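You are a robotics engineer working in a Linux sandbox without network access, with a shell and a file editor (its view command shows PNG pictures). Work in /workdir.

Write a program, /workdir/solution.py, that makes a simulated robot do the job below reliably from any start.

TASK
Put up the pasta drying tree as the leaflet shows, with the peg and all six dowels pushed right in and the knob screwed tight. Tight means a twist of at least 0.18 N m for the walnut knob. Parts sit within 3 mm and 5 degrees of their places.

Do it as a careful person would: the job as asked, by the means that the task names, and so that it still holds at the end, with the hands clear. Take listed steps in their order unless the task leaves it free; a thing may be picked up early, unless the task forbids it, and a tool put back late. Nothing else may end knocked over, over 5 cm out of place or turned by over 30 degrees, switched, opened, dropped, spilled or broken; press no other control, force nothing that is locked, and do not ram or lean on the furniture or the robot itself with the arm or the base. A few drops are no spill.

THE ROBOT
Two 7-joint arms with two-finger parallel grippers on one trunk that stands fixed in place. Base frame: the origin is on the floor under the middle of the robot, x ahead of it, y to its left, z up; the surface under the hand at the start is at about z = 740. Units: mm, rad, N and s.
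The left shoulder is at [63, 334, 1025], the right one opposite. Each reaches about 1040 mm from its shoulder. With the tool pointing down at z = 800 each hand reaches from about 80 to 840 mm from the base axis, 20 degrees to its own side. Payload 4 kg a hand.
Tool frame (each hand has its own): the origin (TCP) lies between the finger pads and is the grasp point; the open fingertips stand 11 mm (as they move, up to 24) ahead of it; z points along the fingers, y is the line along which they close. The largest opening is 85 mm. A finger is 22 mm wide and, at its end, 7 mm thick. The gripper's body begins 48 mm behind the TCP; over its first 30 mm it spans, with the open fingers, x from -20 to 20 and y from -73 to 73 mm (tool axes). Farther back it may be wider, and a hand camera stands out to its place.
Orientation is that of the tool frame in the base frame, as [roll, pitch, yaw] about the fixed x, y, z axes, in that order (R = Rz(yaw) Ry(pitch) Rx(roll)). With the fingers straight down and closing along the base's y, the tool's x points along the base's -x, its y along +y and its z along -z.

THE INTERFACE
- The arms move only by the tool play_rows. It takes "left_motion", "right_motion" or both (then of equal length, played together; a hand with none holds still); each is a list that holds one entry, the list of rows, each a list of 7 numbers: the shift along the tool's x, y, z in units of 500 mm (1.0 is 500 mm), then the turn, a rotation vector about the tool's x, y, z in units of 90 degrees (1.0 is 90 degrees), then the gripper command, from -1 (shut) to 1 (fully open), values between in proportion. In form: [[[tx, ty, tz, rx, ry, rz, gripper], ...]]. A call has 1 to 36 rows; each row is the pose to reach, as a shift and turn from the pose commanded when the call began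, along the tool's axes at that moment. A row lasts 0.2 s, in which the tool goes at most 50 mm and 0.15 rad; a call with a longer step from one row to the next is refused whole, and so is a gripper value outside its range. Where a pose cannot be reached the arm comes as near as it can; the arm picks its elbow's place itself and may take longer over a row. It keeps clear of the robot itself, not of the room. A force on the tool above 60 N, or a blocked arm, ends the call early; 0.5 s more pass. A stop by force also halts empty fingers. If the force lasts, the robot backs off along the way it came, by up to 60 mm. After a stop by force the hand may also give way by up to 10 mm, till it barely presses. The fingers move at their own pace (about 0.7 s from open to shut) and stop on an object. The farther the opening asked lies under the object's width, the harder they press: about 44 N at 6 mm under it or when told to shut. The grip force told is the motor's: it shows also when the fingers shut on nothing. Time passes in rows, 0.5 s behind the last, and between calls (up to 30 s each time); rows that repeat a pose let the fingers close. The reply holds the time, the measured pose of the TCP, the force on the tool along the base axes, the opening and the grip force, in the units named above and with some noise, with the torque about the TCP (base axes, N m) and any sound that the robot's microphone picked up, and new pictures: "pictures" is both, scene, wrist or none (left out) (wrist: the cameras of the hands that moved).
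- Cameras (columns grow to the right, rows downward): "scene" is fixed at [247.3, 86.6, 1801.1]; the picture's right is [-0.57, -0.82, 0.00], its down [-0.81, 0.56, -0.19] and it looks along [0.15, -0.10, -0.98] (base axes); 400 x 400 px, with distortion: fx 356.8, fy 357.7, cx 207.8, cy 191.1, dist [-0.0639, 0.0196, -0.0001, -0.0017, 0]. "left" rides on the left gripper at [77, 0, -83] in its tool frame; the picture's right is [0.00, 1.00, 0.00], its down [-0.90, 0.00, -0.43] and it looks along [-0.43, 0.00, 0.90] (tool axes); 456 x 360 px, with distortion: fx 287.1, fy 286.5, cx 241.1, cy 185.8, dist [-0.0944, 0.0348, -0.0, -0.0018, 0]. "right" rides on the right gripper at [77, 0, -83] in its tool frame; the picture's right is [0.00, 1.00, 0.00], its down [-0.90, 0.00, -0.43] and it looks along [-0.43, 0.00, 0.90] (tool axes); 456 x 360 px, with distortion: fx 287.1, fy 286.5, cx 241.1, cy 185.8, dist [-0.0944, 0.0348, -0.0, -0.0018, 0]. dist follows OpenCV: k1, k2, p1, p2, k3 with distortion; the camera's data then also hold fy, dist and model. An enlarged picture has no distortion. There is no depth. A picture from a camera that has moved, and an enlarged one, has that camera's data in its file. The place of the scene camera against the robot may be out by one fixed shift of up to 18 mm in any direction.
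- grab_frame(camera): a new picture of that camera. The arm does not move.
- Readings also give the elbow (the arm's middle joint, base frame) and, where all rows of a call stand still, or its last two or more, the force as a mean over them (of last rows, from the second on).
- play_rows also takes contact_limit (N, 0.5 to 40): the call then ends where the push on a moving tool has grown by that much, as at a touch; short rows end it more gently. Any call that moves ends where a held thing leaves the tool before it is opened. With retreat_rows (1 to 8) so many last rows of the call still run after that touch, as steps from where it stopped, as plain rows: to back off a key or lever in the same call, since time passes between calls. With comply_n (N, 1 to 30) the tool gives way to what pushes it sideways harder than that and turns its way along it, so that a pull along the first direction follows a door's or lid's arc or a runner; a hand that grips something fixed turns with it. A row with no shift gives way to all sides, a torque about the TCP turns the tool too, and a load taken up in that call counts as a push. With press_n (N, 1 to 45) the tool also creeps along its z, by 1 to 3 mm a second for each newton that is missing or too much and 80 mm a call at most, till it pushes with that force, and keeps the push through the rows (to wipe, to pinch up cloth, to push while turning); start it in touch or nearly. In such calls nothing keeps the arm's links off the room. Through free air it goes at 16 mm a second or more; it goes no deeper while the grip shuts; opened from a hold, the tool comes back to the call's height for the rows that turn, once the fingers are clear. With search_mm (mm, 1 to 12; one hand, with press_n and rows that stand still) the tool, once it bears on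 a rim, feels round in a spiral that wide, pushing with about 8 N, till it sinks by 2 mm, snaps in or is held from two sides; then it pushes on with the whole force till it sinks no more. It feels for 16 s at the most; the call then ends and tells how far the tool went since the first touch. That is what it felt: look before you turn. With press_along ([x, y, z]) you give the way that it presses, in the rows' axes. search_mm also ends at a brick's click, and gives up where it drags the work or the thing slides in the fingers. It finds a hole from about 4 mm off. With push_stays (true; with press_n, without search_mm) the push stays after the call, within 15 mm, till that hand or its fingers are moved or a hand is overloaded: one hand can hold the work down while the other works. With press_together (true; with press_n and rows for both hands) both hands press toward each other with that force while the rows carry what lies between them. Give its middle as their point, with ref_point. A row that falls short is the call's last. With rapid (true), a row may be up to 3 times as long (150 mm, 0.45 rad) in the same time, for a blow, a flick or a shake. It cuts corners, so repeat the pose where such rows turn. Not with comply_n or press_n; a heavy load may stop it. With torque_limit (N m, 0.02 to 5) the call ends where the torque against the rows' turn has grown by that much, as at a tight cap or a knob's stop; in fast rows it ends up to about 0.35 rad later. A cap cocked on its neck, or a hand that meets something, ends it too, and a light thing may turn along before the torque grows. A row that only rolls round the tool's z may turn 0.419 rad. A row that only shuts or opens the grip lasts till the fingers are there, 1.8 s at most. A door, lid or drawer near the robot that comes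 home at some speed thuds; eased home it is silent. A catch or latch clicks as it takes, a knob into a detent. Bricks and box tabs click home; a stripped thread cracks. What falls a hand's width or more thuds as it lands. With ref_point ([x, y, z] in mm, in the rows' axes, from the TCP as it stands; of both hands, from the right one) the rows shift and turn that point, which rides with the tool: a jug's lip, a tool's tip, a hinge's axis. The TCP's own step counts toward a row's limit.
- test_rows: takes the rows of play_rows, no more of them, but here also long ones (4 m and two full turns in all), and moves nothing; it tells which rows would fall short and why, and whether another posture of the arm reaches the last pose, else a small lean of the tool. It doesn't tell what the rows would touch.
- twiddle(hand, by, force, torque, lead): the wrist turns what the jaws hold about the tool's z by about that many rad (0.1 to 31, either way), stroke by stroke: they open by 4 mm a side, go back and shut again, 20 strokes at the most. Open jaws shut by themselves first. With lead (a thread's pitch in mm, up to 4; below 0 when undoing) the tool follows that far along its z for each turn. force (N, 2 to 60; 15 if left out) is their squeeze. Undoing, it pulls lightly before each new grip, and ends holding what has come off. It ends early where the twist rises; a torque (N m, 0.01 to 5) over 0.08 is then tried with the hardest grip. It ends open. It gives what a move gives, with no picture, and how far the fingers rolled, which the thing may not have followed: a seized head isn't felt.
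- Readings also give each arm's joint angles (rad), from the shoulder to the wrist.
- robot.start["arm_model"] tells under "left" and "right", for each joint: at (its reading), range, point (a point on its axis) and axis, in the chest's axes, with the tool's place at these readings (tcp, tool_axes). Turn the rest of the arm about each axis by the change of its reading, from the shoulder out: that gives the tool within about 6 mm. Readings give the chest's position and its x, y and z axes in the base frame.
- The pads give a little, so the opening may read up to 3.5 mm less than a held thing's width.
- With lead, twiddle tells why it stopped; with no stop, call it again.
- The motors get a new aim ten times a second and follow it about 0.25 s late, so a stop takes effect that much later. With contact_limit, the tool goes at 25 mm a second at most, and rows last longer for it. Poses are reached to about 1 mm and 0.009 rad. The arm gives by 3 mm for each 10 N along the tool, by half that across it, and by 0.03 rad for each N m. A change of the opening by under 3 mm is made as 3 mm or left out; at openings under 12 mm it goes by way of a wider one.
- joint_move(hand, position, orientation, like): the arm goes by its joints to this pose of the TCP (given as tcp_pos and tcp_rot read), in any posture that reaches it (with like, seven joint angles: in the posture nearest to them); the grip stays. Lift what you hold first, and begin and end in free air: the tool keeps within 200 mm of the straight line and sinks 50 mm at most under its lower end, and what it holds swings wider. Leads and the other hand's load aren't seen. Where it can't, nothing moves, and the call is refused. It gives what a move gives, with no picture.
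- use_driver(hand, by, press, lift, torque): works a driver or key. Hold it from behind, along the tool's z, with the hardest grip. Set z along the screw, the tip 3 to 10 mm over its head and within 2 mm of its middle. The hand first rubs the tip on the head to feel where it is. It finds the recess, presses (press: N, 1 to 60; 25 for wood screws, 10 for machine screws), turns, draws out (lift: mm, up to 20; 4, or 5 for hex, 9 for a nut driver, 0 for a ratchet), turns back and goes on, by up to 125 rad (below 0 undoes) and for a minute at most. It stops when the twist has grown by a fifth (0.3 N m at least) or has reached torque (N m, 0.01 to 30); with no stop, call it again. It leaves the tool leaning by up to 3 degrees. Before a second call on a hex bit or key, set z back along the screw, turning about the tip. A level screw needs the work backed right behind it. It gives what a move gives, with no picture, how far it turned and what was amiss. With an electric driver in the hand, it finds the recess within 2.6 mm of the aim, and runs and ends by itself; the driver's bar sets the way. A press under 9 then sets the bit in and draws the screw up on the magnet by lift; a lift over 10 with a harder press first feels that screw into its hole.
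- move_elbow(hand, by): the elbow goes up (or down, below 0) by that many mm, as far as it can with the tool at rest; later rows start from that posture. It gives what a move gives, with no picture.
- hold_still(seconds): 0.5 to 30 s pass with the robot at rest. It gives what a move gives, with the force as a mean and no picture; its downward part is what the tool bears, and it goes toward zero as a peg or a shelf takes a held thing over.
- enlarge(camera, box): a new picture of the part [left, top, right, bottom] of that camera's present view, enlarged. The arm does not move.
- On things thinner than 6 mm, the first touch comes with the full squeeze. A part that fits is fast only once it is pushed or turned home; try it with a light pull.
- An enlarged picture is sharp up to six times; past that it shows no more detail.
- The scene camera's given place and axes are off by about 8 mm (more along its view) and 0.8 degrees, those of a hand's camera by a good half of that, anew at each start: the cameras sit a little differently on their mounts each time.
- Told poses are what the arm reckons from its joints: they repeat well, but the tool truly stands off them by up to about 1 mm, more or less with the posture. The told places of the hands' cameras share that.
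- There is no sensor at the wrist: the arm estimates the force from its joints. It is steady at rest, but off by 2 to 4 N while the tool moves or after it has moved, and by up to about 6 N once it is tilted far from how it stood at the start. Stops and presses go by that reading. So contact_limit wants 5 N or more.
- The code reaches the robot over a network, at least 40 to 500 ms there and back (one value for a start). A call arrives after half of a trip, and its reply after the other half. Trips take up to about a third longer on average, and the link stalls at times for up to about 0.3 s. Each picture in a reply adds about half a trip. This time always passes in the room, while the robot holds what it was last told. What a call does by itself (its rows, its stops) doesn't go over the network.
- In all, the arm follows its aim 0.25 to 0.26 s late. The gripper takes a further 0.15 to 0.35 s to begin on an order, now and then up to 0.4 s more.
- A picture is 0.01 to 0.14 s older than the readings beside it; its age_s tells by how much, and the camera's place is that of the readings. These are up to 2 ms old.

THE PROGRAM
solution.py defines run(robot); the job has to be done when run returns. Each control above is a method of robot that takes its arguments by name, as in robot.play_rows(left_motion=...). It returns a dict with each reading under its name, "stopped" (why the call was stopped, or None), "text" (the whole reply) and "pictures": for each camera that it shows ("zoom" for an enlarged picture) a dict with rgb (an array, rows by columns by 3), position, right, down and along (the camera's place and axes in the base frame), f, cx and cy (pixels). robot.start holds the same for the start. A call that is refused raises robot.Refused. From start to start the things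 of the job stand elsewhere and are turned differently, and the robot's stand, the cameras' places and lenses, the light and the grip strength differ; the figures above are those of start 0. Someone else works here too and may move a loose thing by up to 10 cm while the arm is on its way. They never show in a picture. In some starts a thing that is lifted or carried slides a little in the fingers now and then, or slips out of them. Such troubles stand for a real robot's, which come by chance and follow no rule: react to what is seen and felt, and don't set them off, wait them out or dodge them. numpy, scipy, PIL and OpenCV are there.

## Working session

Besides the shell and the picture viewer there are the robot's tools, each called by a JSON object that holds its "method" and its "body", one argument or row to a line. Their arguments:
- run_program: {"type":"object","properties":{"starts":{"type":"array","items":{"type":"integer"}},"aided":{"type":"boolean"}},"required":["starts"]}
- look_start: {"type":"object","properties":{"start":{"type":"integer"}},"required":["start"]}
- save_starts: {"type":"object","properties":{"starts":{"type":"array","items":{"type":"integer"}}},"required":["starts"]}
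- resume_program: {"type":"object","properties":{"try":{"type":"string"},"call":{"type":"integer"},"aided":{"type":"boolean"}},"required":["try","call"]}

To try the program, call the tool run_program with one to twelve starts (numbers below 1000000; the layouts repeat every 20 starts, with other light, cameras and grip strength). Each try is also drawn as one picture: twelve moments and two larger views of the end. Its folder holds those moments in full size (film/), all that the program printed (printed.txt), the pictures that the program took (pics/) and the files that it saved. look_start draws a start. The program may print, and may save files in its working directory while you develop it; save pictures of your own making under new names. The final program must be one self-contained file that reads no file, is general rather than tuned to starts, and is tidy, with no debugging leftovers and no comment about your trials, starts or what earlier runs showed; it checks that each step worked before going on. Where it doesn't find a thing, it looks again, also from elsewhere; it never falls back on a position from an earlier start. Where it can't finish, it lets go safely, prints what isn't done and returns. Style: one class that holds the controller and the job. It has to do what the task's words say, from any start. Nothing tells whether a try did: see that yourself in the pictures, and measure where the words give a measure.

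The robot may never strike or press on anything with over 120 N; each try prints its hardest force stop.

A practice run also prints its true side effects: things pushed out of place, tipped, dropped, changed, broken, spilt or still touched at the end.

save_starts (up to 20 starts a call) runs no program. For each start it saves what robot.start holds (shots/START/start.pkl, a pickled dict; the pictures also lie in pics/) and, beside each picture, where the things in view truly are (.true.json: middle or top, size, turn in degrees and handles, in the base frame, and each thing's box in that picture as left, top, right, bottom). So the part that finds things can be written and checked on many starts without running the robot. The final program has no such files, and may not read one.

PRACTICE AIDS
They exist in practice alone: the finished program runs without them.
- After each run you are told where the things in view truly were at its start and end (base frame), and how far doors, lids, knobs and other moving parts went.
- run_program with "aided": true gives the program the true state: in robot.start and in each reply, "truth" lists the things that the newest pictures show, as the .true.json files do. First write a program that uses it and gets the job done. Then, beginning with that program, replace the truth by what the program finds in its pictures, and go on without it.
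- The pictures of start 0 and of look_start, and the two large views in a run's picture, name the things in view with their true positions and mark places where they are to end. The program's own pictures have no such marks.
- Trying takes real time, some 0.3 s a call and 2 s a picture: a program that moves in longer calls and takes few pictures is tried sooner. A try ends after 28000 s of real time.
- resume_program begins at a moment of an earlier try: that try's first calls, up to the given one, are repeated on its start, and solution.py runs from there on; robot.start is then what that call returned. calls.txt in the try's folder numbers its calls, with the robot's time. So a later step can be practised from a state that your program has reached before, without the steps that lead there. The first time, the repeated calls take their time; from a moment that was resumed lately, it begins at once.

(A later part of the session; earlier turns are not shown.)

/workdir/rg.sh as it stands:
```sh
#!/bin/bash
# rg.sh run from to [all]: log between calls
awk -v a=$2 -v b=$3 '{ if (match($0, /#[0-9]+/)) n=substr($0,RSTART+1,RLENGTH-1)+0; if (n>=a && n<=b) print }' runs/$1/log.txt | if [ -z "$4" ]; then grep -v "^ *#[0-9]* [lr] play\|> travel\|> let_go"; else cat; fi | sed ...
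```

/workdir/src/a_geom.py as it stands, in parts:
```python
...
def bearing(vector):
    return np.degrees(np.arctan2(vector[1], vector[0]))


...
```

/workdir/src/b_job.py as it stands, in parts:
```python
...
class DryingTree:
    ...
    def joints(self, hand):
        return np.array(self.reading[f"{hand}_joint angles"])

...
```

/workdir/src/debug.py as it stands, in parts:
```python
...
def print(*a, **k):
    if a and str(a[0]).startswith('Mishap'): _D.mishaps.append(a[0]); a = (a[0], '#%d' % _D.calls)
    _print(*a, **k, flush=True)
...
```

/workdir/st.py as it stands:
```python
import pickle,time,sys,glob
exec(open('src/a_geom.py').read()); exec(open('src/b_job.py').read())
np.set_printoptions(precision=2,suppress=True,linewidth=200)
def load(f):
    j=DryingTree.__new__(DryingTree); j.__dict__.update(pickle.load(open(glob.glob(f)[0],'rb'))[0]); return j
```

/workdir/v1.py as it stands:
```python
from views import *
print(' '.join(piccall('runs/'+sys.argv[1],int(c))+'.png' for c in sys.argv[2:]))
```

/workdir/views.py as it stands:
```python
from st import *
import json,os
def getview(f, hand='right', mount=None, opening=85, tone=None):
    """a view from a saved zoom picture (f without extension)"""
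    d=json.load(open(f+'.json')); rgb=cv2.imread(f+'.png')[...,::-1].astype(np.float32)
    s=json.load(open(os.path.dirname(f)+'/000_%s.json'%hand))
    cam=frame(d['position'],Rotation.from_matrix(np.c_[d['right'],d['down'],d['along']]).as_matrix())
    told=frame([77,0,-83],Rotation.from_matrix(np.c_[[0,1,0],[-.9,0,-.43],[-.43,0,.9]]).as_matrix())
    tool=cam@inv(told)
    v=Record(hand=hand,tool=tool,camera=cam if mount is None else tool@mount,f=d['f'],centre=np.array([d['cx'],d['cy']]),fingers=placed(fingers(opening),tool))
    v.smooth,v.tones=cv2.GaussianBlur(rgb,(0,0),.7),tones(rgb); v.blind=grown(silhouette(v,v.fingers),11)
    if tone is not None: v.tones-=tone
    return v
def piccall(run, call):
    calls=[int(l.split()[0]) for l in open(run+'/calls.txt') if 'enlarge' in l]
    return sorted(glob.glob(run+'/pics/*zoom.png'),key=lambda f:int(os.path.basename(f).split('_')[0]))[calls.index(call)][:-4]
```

```bash
cd /workdir; ./rg.sh 039_start35 20 160 all | cut -c1-230 | head -190
```

```text
> search(left, ..) #20
> travel(left, [ 290.  420. 1130.]) #20
> search(right, ..) #20
> travel(right, [ 290. -440. 1130.]) #20
> fit_foot() #20
> calibrate(right) #20
> travel(right, [ 577.4 -116.9  887. ]) #20
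foot #23 True 0.86 [ 635.18 -104.53  740.09] 70.0
> travel(right, [613.6 -47.8 887.1]) #23
foot #26 True 0.82 [ 636.65 -105.54  740.07] 70.0
> travel(right, [ 575.9 -126.7  885.2]) #26
foot #30 True 0.94 [ 635.93 -107.    740.34] 70.1
> travel(right, [ 656.  -140.3  896. ]) #30
foot #34 True 0.88 [ 634.48 -106.36  740.08] 70.1
mount [-0.82  1.92  0.24] [ 0.43 -0.07 -0.26] foot [ 635.54 -105.85  740.  ] -169.8
> set_foot() #34
> carry(right, foot, .., ..) #34
> pick(right, foot, .., ..) #34
#35 r play [656.3, -140.3, 895.5] F[-0.4, 0.0, 0.6] T[-0.12, -0.06, 0.13] op 51.1/0 
> travel(right, [ 635.5 -105.8  868.2]) #35
fit #38 foot True score 0.91 at [ 635.7 -106.1  766.3] moved [ 0.2 -0.3  0.3] rot [-0.1 -0.1 -0.6]
fit #38 foot True score 0.91 at [ 635.7 -106.1  766.3] moved [ 0. -0.  0.] rot [-0. -0. -0.]
#39 r play [635.1, -105.8, 853.1] F[-0.6, -0.2, -0.6] T[0.02, -0.02, 0.03] op 51.1/0 
#40 r play [635.8, -106.3, 808.3] F[-0.6, 0.3, 0.7] T[-0.01, 0.11, 0.06] op 51.1/0 {'contact_limit': 8.0}
fit #42 foot True score 0.92 at [ 635.6 -106.3  766.1] moved [-0.2 -0.2 -0.2] rot [0.  0.1 0.2]
#43 r play [635.6, -106.3, 808.4] F[-0.5, -0.3, 2.1] T[0.06, 0.47, 0.41] op 30.8/33 
#44 r play [635.7, -105.9, 838.1] F[-0.8, 0.4, -15.2] T[-0.1, -0.02, -0.03] op 30.8/33 
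> put_down(right, [425. -10. 740.]) #44
> travel(right, [424.9 -10.  833.3]) #44
#46 r join [618.1, -87.1, 857.8] F[-0.2, 0.1, 0.7] T[0.0, 0.1, 0.1] op 0.0/26 {'like': [0.31, 0.68, -0.69, 1.6, 0.48, 1.04, -0.7], 'got': [0.18, 0.93,
!! the foot has left the fingers
Mishap: the foot has left the fingers. #46
> take_stock() #46
> free_hands() #46
> travel(left, [ 290.  420. 1130.]) #46
#47 r play [617.5, -87.5, 1108.9] F[-0.5, 1.6, 0.5] T[-0.15, 0.04, 0.01] op 0.0/26 
> travel(right, [ 290. -440. 1130.]) #47
> survey() #48
> search(left, ..) #48
#49 l play [290.2, 420.1, 1129.9] F[0.1, 1.4, -0.2] T[-0.05, 0.03, 0.18] op 85.1/0 
> travel(left, [ 480.  330. 1110.]) #49
seen #52 {'dowel 1': [613.0, 190.0, 761.0], 'dowel 2': [603.0, 156.0, 761.0], 'dowel 3': [633.0, 257.0, 761.0], 'dowel 4': [593.0, 123.0, 761.0], 'dow
> study(left, ..) #52
> travel(left, [ 540.  230. 1110.]) #52
seen #55 {'dowel 6': [568.0, 102.0, 761.0], 'rest': [591.0, 186.0, 750.0]}
> study(left, ..) #55
> travel(left, [ 290.  420. 1130.]) #55
> search(right, ..) #56
#57 r play [290.1, -440.0, 1130.0] F[-1.2, 0.4, 0.6] T[-0.16, 0.02, -0.13] op 85.1/0 
> travel(right, [ 390. -170. 1110.]) #57
seen #60 {'head': [460.0, -425.0, 753.0], 'knob': [432.0, -243.0, 754.0], 'peg': [505.0, -115.0, 748.0]}
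> study(right, ..) #60
> travel(right, [ 540. -170. 1110.]) #60
seen #63 {'foot': [622.0, -90.0, 766.0], 'post': [730.0, -353.0, 751.0]}
> study(right, ..) #63
> travel(right, [ 290. -440. 1130.]) #63
> search(left, ..) #64
> travel(left, [ 290.  420. 1130.]) #64
> search(right, ..) #64
> travel(right, [ 290. -440. 1130.]) #64
> fit_foot() #64
> calibrate(right) #64
> travel(right, [ 561.8 -100.5  887.1]) #64
foot #67 True 0.85 [619.1  -92.   739.99] 63.0
> travel(right, [598.7 -34.5 887.1]) #67
foot #70 True 0.81 [619.31 -92.16 739.87] 63.3
> travel(right, [ 559.2 -114.5  885.3]) #70
foot #76 True 0.95 [619.1  -92.06 740.16] 62.9
> travel(right, [ 638.2 -126.2  896. ]) #76
foot #80 True 0.88 [619.23 -91.91 740.15] 63.1
mount [ 0.25 -0.01  0.05] [ 0.01 -0.06 -0.04] foot [619.2  -92.03 740.  ] -176.9
> set_foot() #80
> carry(right, foot, .., ..) #80
> pick(right, foot, .., ..) #80
#81 r play [638.6, -125.9, 896.1] F[-1.5, 0.4, 0.6] T[-0.09, -0.13, 0.02] op 51.1/0 
> travel(right, [619.2 -92.  868.2]) #81
fit #84 foot True score 0.93 at [619.4 -92.1 766. ] moved [ 0.2 -0.   0. ] rot [-0.   0.  -0.5]
fit #84 foot True score 0.93 at [619.4 -92.1 766. ] moved [-0. -0. -0.] rot [-0.  0.  0.]
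#85 r play [619.0, -91.7, 852.6] F[-0.8, -0.5, 1.1] T[0.14, -0.07, 0.07] op 51.1/0 
#86 r play [619.7, -91.8, 808.0] F[-1.1, 1.0, 1.0] T[-0.15, -0.05, 0.09] op 51.1/0 {'contact_limit': 8.0}
fit #88 foot True score 0.93 at [619.4 -92.1 766.1] moved [-0.1 -0.1  0.1] rot [-0.  -0.   0.1]
#89 r play [619.3, -92.3, 808.5] F[-2.9, -0.5, 0.9] T[0.03, 0.38, 0.11] op 30.8/33 
#90 r play [619.7, -92.0, 838.4] F[-0.3, -0.3, -15.0] T[0.0, 0.1, -0.08] op 30.8/33 
> put_down(right, [425. -10. 740.]) #90
> travel(right, [424.8 -10.  833.4]) #90
#93 r play [425.5, -10.6, 820.5] F[-0.2, 0.9, -14.8] T[0.01, 0.16, 0.02] op 30.8/33 
#94 r play [424.8, -10.2, 812.9] F[-1.2, 0.6, -13.1] T[-0.1, -0.07, 0.06] op 30.8/33 {'contact_limit': 10.0} TOUCH
> let_go(right) #94
#95 r play [425.0, -10.1, 811.6] F[-0.6, 0.1, -0.2] T[-0.01, 0.11, 0.0] op 46.8/0 
#96 r play [424.2, -10.1, 858.3] F[-0.4, -0.2, 1.0] T[0.0, -0.02, -0.03] op 46.8/0 
> travel(right, [ 290. -440. 1130.]) #96
> calibrate(left) #97
> travel(left, [366.8   0.2 892.9]) #97
foot #100 True 0.83 [423.68 -17.45 748.62] 114.7
> travel(left, [403.2 -72.9 897. ]) #100
foot #103 True 0.82 [432.61 -12.2  748.94] 114.3
> travel(left, [370.1  10.2 893.6]) #103
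foot #107 True 0.91 [421.16  -0.75 745.08] 114.8
> travel(left, [439.8  31.1 901.9]) #107
foot #111 True 0.84 [417.47  -7.7  748.24] 114.4
mount [ 6.19 -5.23  6.47] [ 0.11  0.31 -0.04] foot [425.06 -10.   740.  ] 114.7
> search(left, ..) #111
#112 l play [439.9, 30.9, 902.2] F[0.0, 1.1, 1.4] T[-0.13, -0.2, 0.11] op 85.1/0 
> travel(left, [ 480.  330. 1110.]) #112
seen #115 {'dowel 1': [601.0, 188.0, 761.0], 'dowel 2': [622.0, 253.0, 761.0], 'dowel 3': [592.0, 155.0, 761.0], 'dowel 4': [585.0, 122.0, 761.0], 'do
> study(left, ..) #115
> travel(left, [ 540.  230. 1110.]) #115
seen #118 {'dowel 6': [573.0, 94.0, 761.0], 'rest': [597.0, 178.0, 750.0]}
> study(left, ..) #118
> travel(left, [ 290.  420. 1130.]) #118
> fit_post() #119
> bring(right, post, 10) #119
> pick(right, post, .., ..) #119
#120 r play [289.9, -440.0, 1130.0] F[-1.0, -0.6, 0.4] T[0.04, -0.12, 0.0] op 46.8/0 
> travel(right, [ 731.  -350.3  826.7]) #120
fit #123 post True score 0.45 at [ 724.8 -351.8  751.5] moved [-3.6  0.9  0.5] rot [ 0.   0.  -0.7]
fit #123 post True score 0.90 at [ 721.6 -358.8  751.9] moved [-3.3 -7.   0.5] rot [0. 0. 0.]
#124 r play [722.5, -355.1, 812.9] F[0.4, 0.6, 1.3] T[-0.16, 0.24, -0.04] op 46.8/0 
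#125 r play [723.5, -356.6, 767.0] F[0.6, -1.0, 1.7] T[-0.08, 0.25, 0.17] op 46.8/0 {'contact_limit': 8.0}
fit #127 post True score 0.93 at [ 721.5 -359.4  751.9] moved [ 0.  -0.6 -0. ] rot [-0.  0. -0.]
#128 r play [723.6, -356.6, 767.3] F[0.6, -0.7, 2.1] T[-0.12, 0.24, 0.16] op 25.2/33 
#129 r play [723.0, -356.9, 797.4] F[0.6, -0.8, -0.5] T[0.08, 0.25, -0.01] op 25.2/33 
> travel(right, [430.9 -24.2 941.6]) #129
> push_in(.., (6, 12, 18), 38.5) #130
> line_up(..) #130
#131 r play [430.4, -24.3, 926.7] F[-0.4, -1.0, 0.2] T[-0.12, 0.01, 0.0] op 25.2/33 
fit #133 post True score 0.85 at [423.6  -9.8 929.7] moved [-1.1 -0.2 -0.3] rot [-0.2  0.  -0.3]
fit #133 foot True score 0.93 at [425.  -10.8 766.4] moved [-0.  -0.8  0.4] rot [-0.   0.1  0.2]
#134 r play [432.2, -24.4, 927.2] F[-0.5, -0.3, 1.0] T[-0.23, -0.05, -0.07] op 25.2/32 
#135 r play [432.1, -25.0, 877.1] F[0.0, -0.8, 7.5] T[-0.29, 0.04, 0.06] op 25.2/33 {'contact_limit': 10.0}
#136 r play [432.2, -24.7, 877.1] F[0.0, -0.6, 5.5] T[-0.33, -0.04, 0.07] op 25.2/33 {'press_n': 6.0}
fit #138 post True score 0.81 at [425.3 -10.7 879.8] moved [ 0.6 -0.9 -0.7] rot [-0.3 -0.2 -0.1]
fit #138 foot True score 0.88 at [425.  -10.2 766.4] moved [-0.1  0.6 -0. ] rot [-0.  -0.   0.1]
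depth post 40.6
> let_go(right) #138
#139 r play [432.1, -25.2, 876.1] F[-0.5, -0.3, 2.4] T[-0.2, -0.06, 0.06] op 41.2/0 
#140 r play [445.6, -53.9, 908.7] F[-0.6, -0.7, 1.7] T[-0.18, 0.09, -0.14] op 41.2/0 
> fit_peg() #140
> bring(right, peg, 8) #140
> pick(right, peg, .., ..) #140
#141 r play [445.5, -53.8, 908.6] F[-0.7, -0.7, 1.8] T[-0.17, 0.07, -0.13] op 36.0/0 
> travel(right, [ 486.7 -142.4  828.7]) #141
fit #144 peg True score 0.76 at [ 501.1 -118.1  748.3] moved [-3.7 -2.7  0.3] rot [-0.1  0.   0.2]
fit #144 peg True score 0.77 at [ 501.  -118.2  748.5] moved [-0.1 -0.2  0.2] rot [-0.  0. -0.]
#145 r play [482.7, -145.2, 814.8] F[0.8, -0.2, 1.9] T[-0.08, 0.24, 0.08] op 36.0/0 
#146 r play [483.4, -144.9, 768.9] F[0.6, -1.5, 1.4] T[0.02, 0.22, 0.12] op 36.0/0 {'contact_limit': 8.0}
fit #148 peg True score 0.77 at [ 501.  -117.9  748.2] moved [ 0.   0.3 -0.3] rot [ 0.   0.1 -0. ]
#149 r play [483.6, -145.1, 769.0] F[0.6, -1.3, 1.3] T[0.0, 0.22, 0.13] op 16.0/33 
#150 r play [483.8, -145.7, 799.3] F[-0.9, -1.3, 0.2] T[0.21, -0.03, -0.09] op 16.0/32 
> travel(right, [ 468.4 -102.4  808.1]) #150
> hold_post(114.98413221124545) #152
#153 l play [290.1, 419.9, 1129.9] F[0.2, 0.8, -1.1] T[0.0, 0.02, 0.05] op 46.4/0 
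> travel(left, [430.9  57.  870. ]) #153
fit #157 foot False score 0.16 at [425.  -10.2 766.4] moved [0. 0. 0.] rot [-0.  0.  0.]
!! the foot is not where it was
Mishap: the foot is not where it was. #157
> take_stock() #157
> free_hands() #157
#158 l play [431.4, 56.9, 1110.7] F[-0.6, 0.8, 2.4] T[0.52, 0.22, 0.24] op 46.4/0 
> travel(left, [ 290.  420. 1130.]) #158
> put_down(right, [ 496.1 -125.4  748.2], 75) #159
> travel(right, [ 483.6 -145.1  844. ]) #159
```

View /workdir/runs/039_start35/film.png

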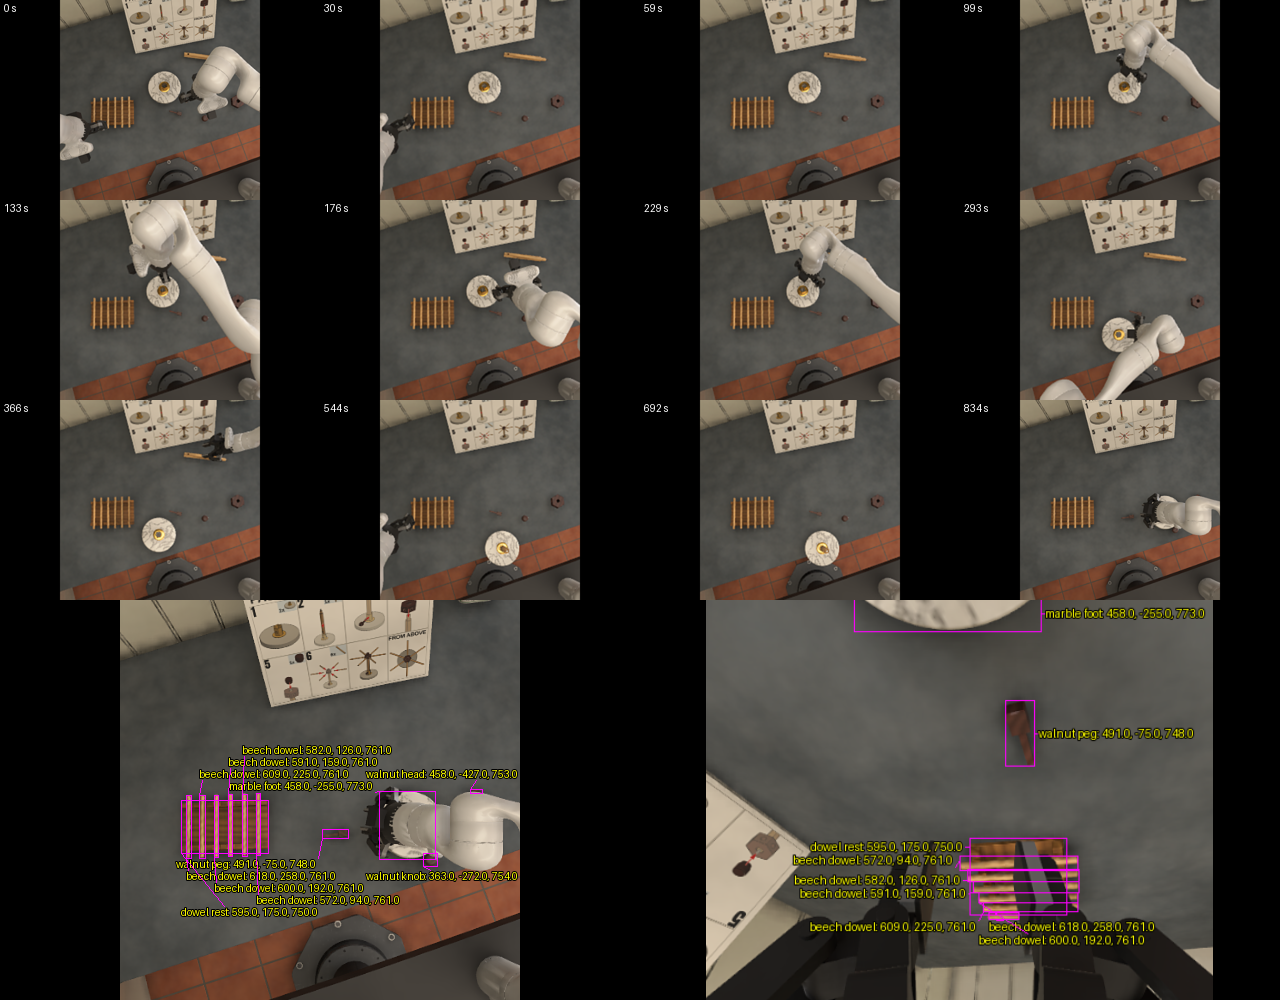

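```bash
cd /workdir && ./rg.sh 039_start35 150 285 all | cut -c1-260 | head -190; python3 v1.py 039_start35 138 157
```

```text
#150 r play [483.8, -145.7, 799.3] F[-0.9, -1.3, 0.2] T[0.21, -0.03, -0.09] op 16.0/32 
> travel(right, [ 468.4 -102.4  808.1]) #150
> hold_post(114.98413221124545) #152
#153 l play [290.1, 419.9, 1129.9] F[0.2, 0.8, -1.1] T[0.0, 0.02, 0.05] op 46.4/0 
> travel(left, [430.9  57.  870. ]) #153
fit #157 foot False score 0.16 at [425.  -10.2 766.4] moved [0. 0. 0.] rot [-0.  0.  0.]
!! the foot is not where it was
Mishap: the foot is not where it was. #157
> take_stock() #157
> free_hands() #157
#158 l play [431.4, 56.9, 1110.7] F[-0.6, 0.8, 2.4] T[0.52, 0.22, 0.24] op 46.4/0 
> travel(left, [ 290.  420. 1130.]) #158
> put_down(right, [ 496.1 -125.4  748.2], 75) #159
> travel(right, [ 483.6 -145.1  844. ]) #159
#162 r play [483.8, -144.7, 830.6] F[-0.1, 0.5, 1.9] T[-0.09, 0.12, 0.06] op 16.0/33 
#163 r play [483.7, -144.9, 770.6] F[-1.8, -1.4, 6.4] T[0.06, 0.04, 0.07] op 16.0/32 {'contact_limit': 10.0}
> let_go(right) #163
#164 r play [483.5, -145.0, 770.7] F[-0.7, -0.4, 1.6] T[-0.04, 0.07, 0.1] op 32.0/0 
#165 r play [471.3, -164.4, 808.3] F[-0.3, -0.5, 0.3] T[-0.05, 0.13, 0.13] op 32.0/0 
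#166 r play [471.2, -162.7, 1110.1] F[0.4, -0.1, 0.5] T[-0.02, 0.1, -0.03] op 32.0/0 
> travel(right, [ 290. -440. 1130.]) #166
> find_tree() #167
#168 r play [290.3, -439.9, 1129.8] F[-0.5, 1.6, 0.2] T[-0.11, 0.0, -0.02] op 85.1/0 
> travel(right, [ 500.  -20. 1110.]) #168
> travel(right, [ 290. -440. 1130.]) #173
> survey() #174
> search(left, ..) #174
#175 l play [289.8, 420.3, 1130.3] F[0.0, 2.8, 0.8] T[-0.41, -0.13, 0.06] op 85.1/0 
> travel(left, [ 480.  330. 1110.]) #175
seen #178 {'dowel 1': [582.0, 121.0, 761.0], 'dowel 2': [621.0, 253.0, 761.0], 'dowel 3': [590.0, 155.0, 761.0], 'dowel 4': [600.0, 187.0, 761.0], 'do
> study(left, ..) #178
> travel(left, [ 540.  230. 1110.]) #178
seen #181 {'dowel 6': [575.0, 94.0, 761.0], 'rest': [597.0, 178.0, 750.0]}
> study(left, ..) #181
> travel(left, [ 290.  420. 1130.]) #181
> search(right, ..) #182
#183 r play [290.2, -439.7, 1130.0] F[-0.2, 0.0, 0.8] T[0.15, 0.02, 0.01] op 85.1/0 
> travel(right, [ 390. -170. 1110.]) #183
seen #186 {'head': [460.0, -425.0, 753.0], 'knob': [432.0, -242.0, 754.0], 'peg': [503.0, -117.0, 760.0]}
> study(right, ..) #186
#187 r play [390.1, -170.0, 1110.1] F[-0.6, -0.3, 0.0] T[0.06, -0.07, -0.04] op 85.1/0 
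> travel(right, [ 539.  -161.7  915.7]) #187
#189 r play [539.5, -161.8, 914.9] F[-1.2, 1.5, 0.4] T[-0.19, -0.09, 0.19] op 85.1/0 
#192 r play [539.3, -72.0, 916.5] F[-1.7, -0.4, -0.2] T[0.09, -0.18, -0.02] op 85.1/0 
#195 r play [490.9, -116.8, 929.1] F[-0.4, 0.8, 0.3] T[-0.1, 0.18, 0.1] op 85.1/0 
settled #197 peg score 0.76 at [ 500.9 -118.4  748.1] axis [ 0.55  0.84 -0.  ]
> travel(right, [ 540. -170. 1110.]) #197
seen #200 {}
> study(right, ..) #200
> travel(right, [ 290. -440. 1130.]) #200
> search(left, ..) #201
> travel(left, [ 290.  420. 1130.]) #201
> search(right, ..) #201
> travel(right, [ 290. -440. 1130.]) #201
> fit_peg() #201
> bring(right, peg, 8) #201
> pick(right, peg, .., ..) #201
#202 r play [290.1, -439.9, 1130.1] F[0.0, 0.3, 0.8] T[0.03, 0.13, 0.03] op 36.0/0 
> travel(right, [ 483.1 -145.6  828.9]) #202
fit #206 peg True score 0.76 at [ 501.1 -118.1  748.4] moved [0.2 0.4 0.2] rot [-0.1  0.1 -0. ]
fit #206 peg True score 0.76 at [ 501.  -118.2  748.5] moved [-0.1 -0.1  0.1] rot [-0.  0.  0.]
#207 r play [482.1, -145.5, 814.6] F[0.1, 0.1, 0.5] T[0.01, 0.15, 0.04] op 36.0/0 
#208 r play [484.6, -145.8, 769.4] F[-0.6, -0.7, 1.2] T[0.08, 0.12, 0.02] op 36.0/0 {'contact_limit': 8.0}
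fit #210 peg True score 0.77 at [ 500.6 -118.3  748.5] moved [-0.4 -0.1  0. ] rot [-0.  0.  0.]
#211 r play [482.6, -145.5, 768.9] F[-0.7, -0.2, 1.0] T[-0.03, 0.14, 0.01] op 36.0/0 
#212 r play [482.7, -145.5, 769.0] F[-0.5, -0.4, 1.2] T[-0.01, 0.17, 0.02] op 16.0/33 
#213 r play [483.3, -144.9, 799.3] F[-0.3, -1.8, -0.3] T[0.25, 0.1, -0.1] op 16.0/34 
> travel(right, [ 391.2 -176.6  807.4]) #213
#215 r join [427.7, -179.0, 864.4] F[-2.8, -4.0, -0.5] T[0.29, -0.26, 0.48] op 16.0/33 {'like': [-0.39, 0.69, -0.7, 1.9, -0.07, 0.89, -1.12], 'got': [
!! the right hand was stopped on its way: stopped (right hand): the force on the tool passed its limit at 61 N (the readings are from after the stop);
Mishap: the right hand was stopped on its way: stopped (right hand): the force on the tool passed its limit at 61 N (the readings are from after the s
> take_stock() #215
> free_hands() #215
> travel(left, [ 290.  420. 1130.]) #215
> put_down(right, [ 495.7 -125.8  748.5], 75) #215
> travel(right, [ 482.7 -145.5  844. ]) #215
#217 r play [482.2, -145.0, 831.3] F[0.7, -0.9, 0.9] T[0.12, 0.29, 0.05] op 16.0/33  stops so far: 1, the hardest at 61 N
#218 r play [482.5, -145.2, 768.9] F[0.5, 0.4, 1.6] T[-0.01, 0.16, 0.09] op 16.0/33 {'contact_limit': 10.0} stops so far: 1, the hardest at 61 N
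> let_go(right) #218
#219 r play [482.5, -145.3, 768.9] F[0.4, 0.0, 1.2] T[-0.01, 0.19, 0.09] op 32.0/0  stops so far: 1, the hardest at 61 N
#220 r play [471.2, -164.2, 807.8] F[0.1, -0.8, 0.4] T[0.07, 0.32, -0.08] op 32.0/0  stops so far: 1, the hardest at 61 N
#221 r play [470.5, -163.7, 1109.7] F[-0.5, 0.1, -0.2] T[-0.01, 0.06, -0.08] op 32.0/0  stops so far: 1, the hardest at 61 N
> travel(right, [ 290. -440. 1130.]) #221
> find_tree() #222
#223 r play [289.9, -439.9, 1130.2] F[-0.3, -0.2, 0.8] T[0.17, 0.17, 0.05] op 84.8/0  stops so far: 1, the hardest at 61 N
> travel(right, [ 390. -170. 1110.]) #223
> travel(right, [ 290. -440. 1130.]) #228
> survey() #229
> search(left, ..) #229
#230 l play [290.5, 420.0, 1129.9] F[-0.9, 2.8, -0.5] T[-0.36, -0.12, 0.01] op 85.1/0  stops so far: 1, the hardest at 61 N
> travel(left, [ 480.  330. 1110.]) #230
seen #233 {'dowel 1': [621.0, 253.0, 761.0], 'dowel 2': [592.0, 155.0, 761.0], 'dowel 3': [601.0, 187.0, 761.0], 'dowel 4': [582.0, 121.0, 761.0], 'do
> study(left, ..) #233
> travel(left, [ 540.  230. 1110.]) #233
seen #236 {'dowel 6': [576.0, 94.0, 761.0], 'rest': [598.0, 178.0, 750.0]}
> study(left, ..) #236
> travel(left, [ 290.  420. 1130.]) #236
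> search(right, ..) #237
#238 r play [289.4, -439.9, 1130.1] F[-0.8, 0.5, 0.2] T[-0.03, -0.04, -0.02] op 84.8/0  stops so far: 1, the hardest at 61 N
> travel(right, [ 390. -170. 1110.]) #238
seen #241 {'head': [460.0, -424.0, 753.0], 'knob': [432.0, -242.0, 754.0], 'peg': [503.0, -115.0, 748.0]}
> study(right, ..) #241
#242 r play [389.7, -170.1, 1110.2] F[-0.6, -0.7, -0.5] T[0.17, -0.13, 0.0] op 84.8/0  stops so far: 1, the hardest at 61 N
> travel(right, [ 539.1 -159.3  903.9]) #242
#244 r play [539.4, -158.5, 904.1] F[-0.3, 0.5, 0.9] T[-0.13, -0.02, 0.07] op 84.8/0  stops so far: 1, the hardest at 61 N
#247 r play [538.5, -69.9, 903.9] F[-0.8, 0.4, 1.5] T[-0.06, -0.05, 0.03] op 84.8/0  stops so far: 1, the hardest at 61 N
#250 r play [491.3, -114.5, 916.4] F[-1.3, -0.2, -0.3] T[0.16, -0.1, -0.01] op 84.8/0  stops so far: 1, the hardest at 61 N
settled #252 peg score 0.75 at [ 500.1 -117.6  747.6] axis [ 0.55  0.84 -0.02]
> travel(right, [ 540. -170. 1110.]) #252
seen #255 {}
> study(right, ..) #255
> travel(right, [ 290. -440. 1130.]) #255
> search(left, ..) #256
> travel(left, [ 290.  420. 1130.]) #256
> search(right, ..) #256
> travel(right, [ 290. -440. 1130.]) #256
> fit_peg() #256
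> bring(right, peg, 8) #256
> pick(right, peg, .., ..) #256
#257 r play [290.3, -439.7, 1130.0] F[-0.4, 0.6, 0.6] T[0.06, 0.03, -0.03] op 35.6/0  stops so far: 1, the hardest at 61 N
> travel(right, [ 482.5 -144.6  828.8]) #257
fit #261 peg True score 0.73 at [ 499.8 -117.7  747.9] moved [-0.3  0.   0.4] rot [ 0.1 -0.1  0.2]
fit #261 peg True score 0.76 at [ 499.7 -117.8  748.2] moved [-0.1 -0.1  0.4] rot [ 0.1 -0.1  0. ]
#262 r play [481.5, -145.0, 814.7] F[-0.8, -0.8, 1.5] T[-0.09, 0.08, 0.1] op 35.6/0  stops so far: 1, the hardest at 61 N
#263 r play [482.9, -144.9, 769.1] F[0.0, -0.8, 0.6] T[0.06, 0.19, 0.15] op 35.6/0 {'contact_limit': 8.0} stops so far: 1, the hardest at 61 N
fit #265 peg True score 0.76 at [ 499.8 -117.5  748.5] moved [0.1 0.3 0.6] rot [ 0.3 -0.1  0. ]
#266 r play [482.2, -144.8, 769.2] F[0.3, -0.7, 0.5] T[0.09, 0.21, 0.16] op 35.6/0  stops so far: 1, the hardest at 61 N
#267 r play [482.2, -144.8, 769.2] F[0.1, -0.8, 0.1] T[0.13, 0.17, 0.17] op 16.0/33  stops so far: 1, the hardest at 61 N
#268 r play [482.1, -145.0, 799.1] F[0.1, -0.7, 0.9] T[0.04, 0.07, -0.1] op 16.0/33  stops so far: 1, the hardest at 61 N
> travel(right, [ 393.6 -176.2  807.5]) #268
#271 r join [418.4, -175.7, 843.0] F[5.3, 1.6, 0.4] T[-0.29, 0.6, 0.46] op 16.0/32 {'like': [-0.34, 0.79, -0.63, 1.92, -0.05, 0.77, -1.09], 'got': [-0
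!! the right hand was stopped on its way: stopped (right hand): the force on the tool passed its limit at 65 N (the readings are from after the stop);
Mishap: the right hand was stopped on its way: stopped (right hand): the force on the tool passed its limit at 65 N (the readings are from after the s
> take_stock() #271
> free_hands() #271
> travel(left, [ 290.  420. 1130.]) #271
> put_down(right, [ 494.9 -125.   748.6], 75) #271
> travel(right, [ 482.2 -144.8  844.2]) #271
#273 r join [493.6, -137.3, 891.0] F[-1.6, -5.1, 6.1] T[-0.02, 0.04, -0.01] op 16.0/32 {'like': [-0.59, 0.84, -1.17, 2.17, 1.35, 0.42, 2.65], 'got': [
!! the right hand was stopped on its way: stopped (right hand): the force on the tool passed its limit at 75 N (the readings are from after the stop);
Mishap: the right hand was stopped on its way: stopped (right hand): the force on the tool passed its limit at 75 N (the readings are from after the s
> take_stock() #273
> free_hands() #273
> travel(left, [ 290.  420. 1130.]) #273
> put_down(right, [ 494.9 -125.   748.6], 75) #273
> travel(right, [ 482.2 -144.8  844.2]) #273
#274 r join [493.6, -137.3, 889.4] F[-1.0, -6.6, 6.7] T[-0.12, 0.2, -0.08] op 16.0/33 {'like': [-0.59, 0.84, -1.17, 2.17, 1.35, 0.42, 2.65], 'got': [-
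!! the right hand was stopped on its way: stopped (right hand): the force on the tool passed its limit at 77 N (the readings are from after the stop);
Mishap: the right hand was stopped on its way: stopped (right hand): the force on the tool passed its limit at 77 N (the readings are from after the s
> free_hands() #274
> travel(left, [ 290.  420. 1130.]) #274
> put_down(right, [ 494.9 -125.   748.6], 75) #274
> travel(right, [ 482.2 -144.8  844.2]) #274
#275 r join [491.9, -136.4, 889.1] F[-1.5, -6.1, 6.1] T[0.07, 0.03, -0.09] op 16.0/33 {'like': [-0.59, 0.84, -1.17, 2.17, 1.35, 0.42, 2.65], 'got': [-
!! the right hand was stopped on its way: stopped (right hand): the force on the tool passed its limit at 78 N (the readings are from after the stop);
Mishap: the right hand was stopped on its way: stopped (right hand): the force on the tool passed its limit at 78 N (the readings are from after the s
> free_hands() #275
> travel(left, [ 290.  420. 1130.]) #275
> put_down(right, [ 494.9 -125.   748.6], 75) #275
> travel(right, [ 482.2 -144.8  844.2]) #275
#276 r join [493.1, -133.3, 890.3] F[-0.6, -5.8, 5.4] T[-0.03, 0.13, 0.06] op 16.0/33 {'like': [-0.59, 0.84, -1.17, 2.17, 1.35, 0.42, 2.65], 'got': [-
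!! the right hand was stopped on its way: stopped (right hand): the force on the tool passed its limit at 74 N (the readings are from after the stop);
Mishap: the right hand was stopped on its way: stopped (right hand): the force on the tool passed its limit at 74 N (the readings are from after the s
> free_hands() #276
> travel(left, [ 290.  420. 1130.]) #276
> put_down(right, [ 494.9 -125.   748.6], 75) #276
> travel(right, [ 482.2 -144.8  844.2]) #276
#277 r join [493.8, -132.5, 890.6] F[-1.8, -5.1, 6.4] T[0.07, 0.06, -0.07] op 16.0/33 {'like': [-0.59, 0.84, -1.17, 2.17, 1.35, 0.42, 2.65], 'got': [-
!! the right hand was stopped on its way: stopped (right hand): the force on the tool passed its limit at 76 N (the readings are from after the stop);
Mishap: the right hand was stopped on its way: stopped (right hand): the force on the tool passed its limit at 76 N (the readings are from after the s
#278 r play [493.6, -131.4, 888.8] F[-0.9, -0.8, 0.7] T[0.11, -0.02, 0.01] op 16.0/33 {'contact_limit': 6.0} stops so far: 7, the hardest at 78 N TOUC
> let_go(right) #278
#279 r play [493.8, -130.4, 888.9] F[-0.2, 0.6, -0.1] T[-0.1, 0.13, -0.03] op 32.0/0  stops so far: 7, the hardest at 78 N
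#280 r play [480.8, -145.4, 930.6] F[0.9, -0.6, -0.1] T[0.12, 0.28, 0.09] op 32.0/0  stops so far: 7, the hardest at 78 N
Not done: peg, head, knob, dowel 1, dowel 2, dowel 3, dowel 4, dowel 5, dowel 6.
runs/039_start35/pics/173_zoom.png runs/039_start35/pics/194_zoom.png
```

```bash
cd /workdir && cat v1.py; cat mont.py; ls runs/039_start35/pics | grep png | tr '\n' ' '; ls runs/039_start35/film; sed -n '140,175p' runs/039_start35/calls.txt
```

```text
from views import *
print(' '.join(piccall('runs/'+sys.argv[1],int(c))+'.png' for c in sys.argv[2:]))
import cv2,glob,sys,numpy as np,os
def mont(files,out='view/a.png',cols=4,scale=1.0):
    ims=[]
    for f in files:
        i=cv2.imread(f) if isinstance(f,str) else f
        i=cv2.resize(i,(int(456*scale),int(360*scale)),interpolation=cv2.INTER_CUBIC if scale>1 else cv2.INTER_AREA)
        if isinstance(f,str): cv2.putText(i,os.path.basename(f)[:-4],(3,14),0,0.5,(0,255,255),1)
        ims.append(i)
    while len(ims)%cols: ims.append(np.zeros_like(ims[0]))
    cv2.imwrite(out,np.vstack([np.hstack(ims[r:r+cols]) for r in range(0,len(ims),cols)]))
if __name__=='__main__':
    mont(sys.argv[3:],cols=int(sys.argv[1]),scale=float(sys.argv[2]))
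000_left.png 000_right.png 000_scene.png 011_zoom.png 015_zoom.png 022_zoom.png 026_zoom.png 032_zoom.png 036_zoom.png 042_zoom.png 048_zoom.png 053_zoom.png 058_zoom.png 071_zoom.png 075_zoom.png 081_zoom.png 085_zoom.png 090_zoom.png 093_zoom.png 101_zoom.png 106_zoom.png 111_zoom.png 115_zoom.png 129_zoom.png 133_zoom.png 138_zoom.png 143_zoom.png 148_zoom.png 151_zoom.png 157_zoom.png 161_zoom.png 168_zoom.png 173_zoom.png 180_zoom.png 184_zoom.png 194_zoom.png 210_zoom.png 212_zoom.png 217_zoom.png 221_zoom.png 226_zoom.png 232_zoom.png 235_zoom.png 238_zoom.png 241_zoom.png 248_zoom.png 252_zoom.png 269_zoom.png 271_zoom.png 277_zoom.png 280_zoom.png 285_zoom.png 291_zoom.png 294_zoom.png 297_zoom.png 300_zoom.png 307_zoom.png 311_zoom.png 00_0s.png
01_30s.png
02_59s.png
03_99s.png
04_133s.png
05_176s.png
06_229s.png
07_293s.png
08_366s.png
09_544s.png
10_692s.png
11_834s.png
140 408.3 s play_rows
141 409.7 s play_rows
142 421.2 s joint_move
143 422.6 s hold_still
144 422.9 s enlarge
145 424.6 s play_rows
146 427.6 s play_rows
147 428.9 s hold_still
148 429.2 s enlarge
149 431.4 s play_rows
150 432.7 s play_rows
151 435.3 s joint_move
152 448.0 s joint_move
153 449.8 s play_rows
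154 455.3 s joint_move
155 457.7 s joint_move
156 459.0 s hold_still
157 459.3 s enlarge
158 462.6 s play_rows
159 467.9 s joint_move
160 480.9 s joint_move
161 483.3 s joint_move
162 484.5 s play_rows
163 489.7 s play_rows
164 491.7 s play_rows
165 493.1 s play_rows
166 496.8 s play_rows
167 502.9 s joint_move
168 505.0 s play_rows
169 512.0 s joint_move
170 513.4 s hold_still
171 513.6 s enlarge
172 515.1 s hold_still
173 515.3 s enlarge
174 528.3 s joint_move
175 530.1 s play_rows
```

```bash
cd /workdir && P=runs/039_start35/pics; python3 mont.py 3 1 $P/173_zoom.png $P/180_zoom.png $P/194_zoom.png $P/210_zoom.png $P/212_zoom.png $P/226_zoom.png $P/269_zoom.png $P/271_zoom.png $P/285_zoom.png; grep -a "#15[12]\|#21[45]" runs/039_start35/log.txt | cut -c1-500
```

```text
  > hold_post(114.98413221124545) #152
      #215 r join [427.7, -179.0, 864.4] F[-2.8, -4.0, -0.5] T[0.29, -0.26, 0.48] op 16.0/33 {'like': [-0.39, 0.69, -0.7, 1.9, -0.07, 0.89, -1.12], 'got': [0.12, 0.51, -0.78, 2.28, 1.39, 0.81, 0.79]} stops so far: 1, the hardest at 61 N stopped (right hand): the force on the tool passed its limit at 61 N (the readings are from after the stop); the commanded pose is now the measured one
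Mishap: the right hand was stopped on its way: stopped (right hand): the force on the tool passed its limit at 61 N (the readings are from after the stop); the commanded pose is now the measured one. #215
> take_stock() #215
  > free_hands() #215
    > travel(left, [ 290.  420. 1130.]) #215
    > put_down(right, [ 495.7 -125.8  748.5], 75) #215
      > travel(right, [ 482.7 -145.5  844. ]) #215
```

View /workdir/view/a.png

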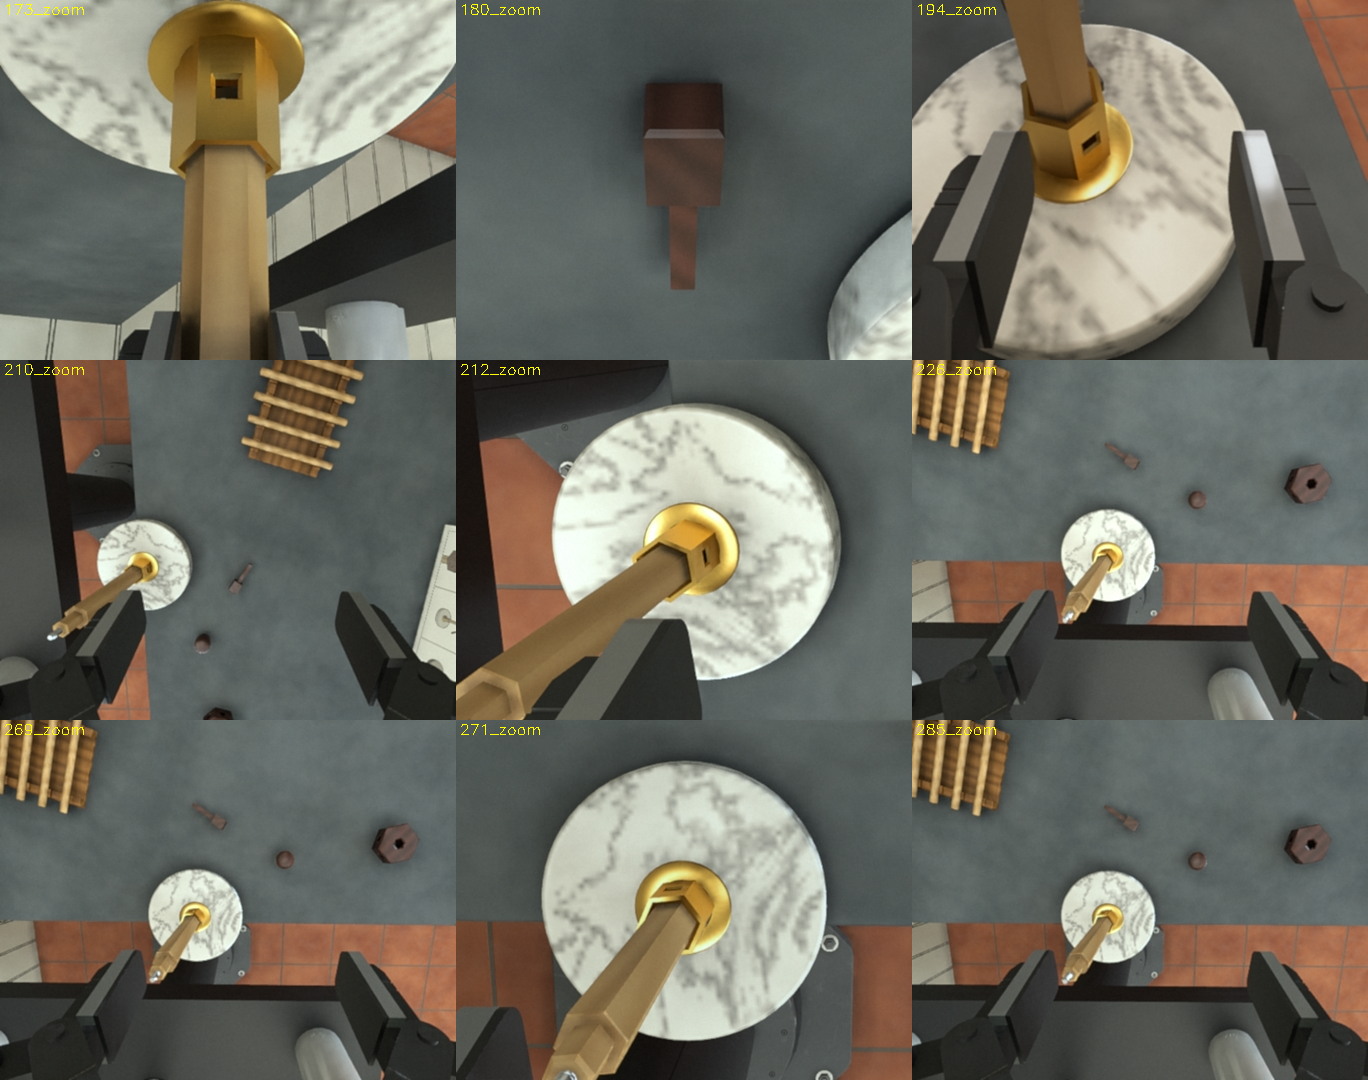

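```bash
cd /workdir && ls runs/039_start35/*.pkl; grep -a "#27[1-3] \|#21[45] " runs/039_start35/log.txt | cut -c1-330; cat > t35.py <<'E'
from st import *
j=load('runs/039_start35/state_140*')
print(j.where['foot'][:3,3], j.joints('right'), j.where['peg'][:3,3])
e=load('runs/039_start35/state_201*'); print(e.where['foot'][:3,3], bearing(e.where['foot'][:3,0]))
e=load('runs/039_start35/state_256*'); print(e.where['foot'][:3,3], bearing(e.where['foot'][:3,0]))
E
python3 t35.py; head -c 1500 runs/039_start35/pics/184_zoom.json; cat views.py
```

```text
runs/039_start35/state_020_fit_foot.pkl
runs/039_start35/state_034_set_foot.pkl
runs/039_start35/state_064_fit_foot.pkl
runs/039_start35/state_080_set_foot.pkl
runs/039_start35/state_119_fit_post.pkl
runs/039_start35/state_140_fit_peg.pkl
runs/039_start35/state_201_fit_peg.pkl
runs/039_start35/state_256_fit_peg.pkl
runs/039_start35/state_280_end.pkl
      #215 r join [427.7, -179.0, 864.4] F[-2.8, -4.0, -0.5] T[0.29, -0.26, 0.48] op 16.0/33 {'like': [-0.39, 0.69, -0.7, 1.9, -0.07, 0.89, -1.12], 'got': [0.12, 0.51, -0.78, 2.28, 1.39, 0.81, 0.79]} stops so far: 1, the hardest at 61 N stopped (right hand): the force on the tool passed its limit at 61 N (the readings are from a
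      #271 r join [418.4, -175.7, 843.0] F[5.3, 1.6, 0.4] T[-0.29, 0.6, 0.46] op 16.0/32 {'like': [-0.34, 0.79, -0.63, 1.92, -0.05, 0.77, -1.09], 'got': [-0.19, 0.7, -0.56, 1.79, 0.05, 0.94, -1.24]} stops so far: 2, the hardest at 65 N stopped (right hand): the force on the tool passed its limit at 65 N (the readings are from af
        #273 r join [493.6, -137.3, 891.0] F[-1.6, -5.1, 6.1] T[-0.02, 0.04, -0.01] op 16.0/32 {'like': [-0.59, 0.84, -1.17, 2.17, 1.35, 0.42, 2.65], 'got': [-0.57, 0.82, -1.3, 2.05, 1.18, 0.64, 2.82]} stops so far: 3, the hardest at 75 N stopped (right hand): the force on the tool passed its limit at 75 N (the readings are from
[424.96 -10.25 740.39] [-0.21  0.78 -0.6   1.67 -0.45  1.   -1.11] [ 499.69 -122.77  748.  ]
[330.98 -94.05 740.  ] 126.14121912410538
[333.07 -93.98 740.  ] 126.32210220538813
{"position": [425.3, -235.3, 804.1], "right": [-0.8366, 0.5478, -0.0011], "down": [0.3108, 0.4765, 0.8224], "along": [0.4511, 0.6877, -0.569], "f": 1088.8, "cx": 224.0, "cy": -35.1, "age_s": 0.109}from st import *
import json,os
def getview(f, hand='right', mount=None, opening=85, tone=None):
    """a view from a saved zoom picture (f without extension)"""
    d=json.load(open(f+'.json')); rgb=cv2.imread(f+'.png')[...,::-1].astype(np.float32)
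    s=json.load(open(os.path.dirname(f)+'/000_%s.json'%hand))
    cam=frame(d['position'],Rotation.from_matrix(np.c_[d['right'],d['down'],d['along']]).as_matrix())
    told=frame([77,0,-83],Rotation.from_matrix(np.c_[[0,1,0],[-.9,0,-.43],[-.43,0,.9]]).as_matrix())
    tool=cam@inv(told)
    v=Record(hand=hand,tool=tool,camera=cam if mount is None else tool@mount,f=d['f'],centre=np.array([d['cx'],d['cy']]),fingers=placed(fingers(opening),tool))
    v.smooth,v.tones=cv2.GaussianBlur(rgb,(0,0),.7),tones(rgb); v.blind=grown(silhouette(v,v.fingers),11)
    if tone is not None: v.tones-=tone
    return v
def piccall(run, call):
    calls=[int(l.split()[0]) for l in open(run+'/calls.txt') if 'enlarge' in l]
    return sorted(glob.glob(run+'/pics/*zoom.png'),key=lambda f:int(os.path.basename(f).split('_')[0]))[calls.index(call)][:-4]
```

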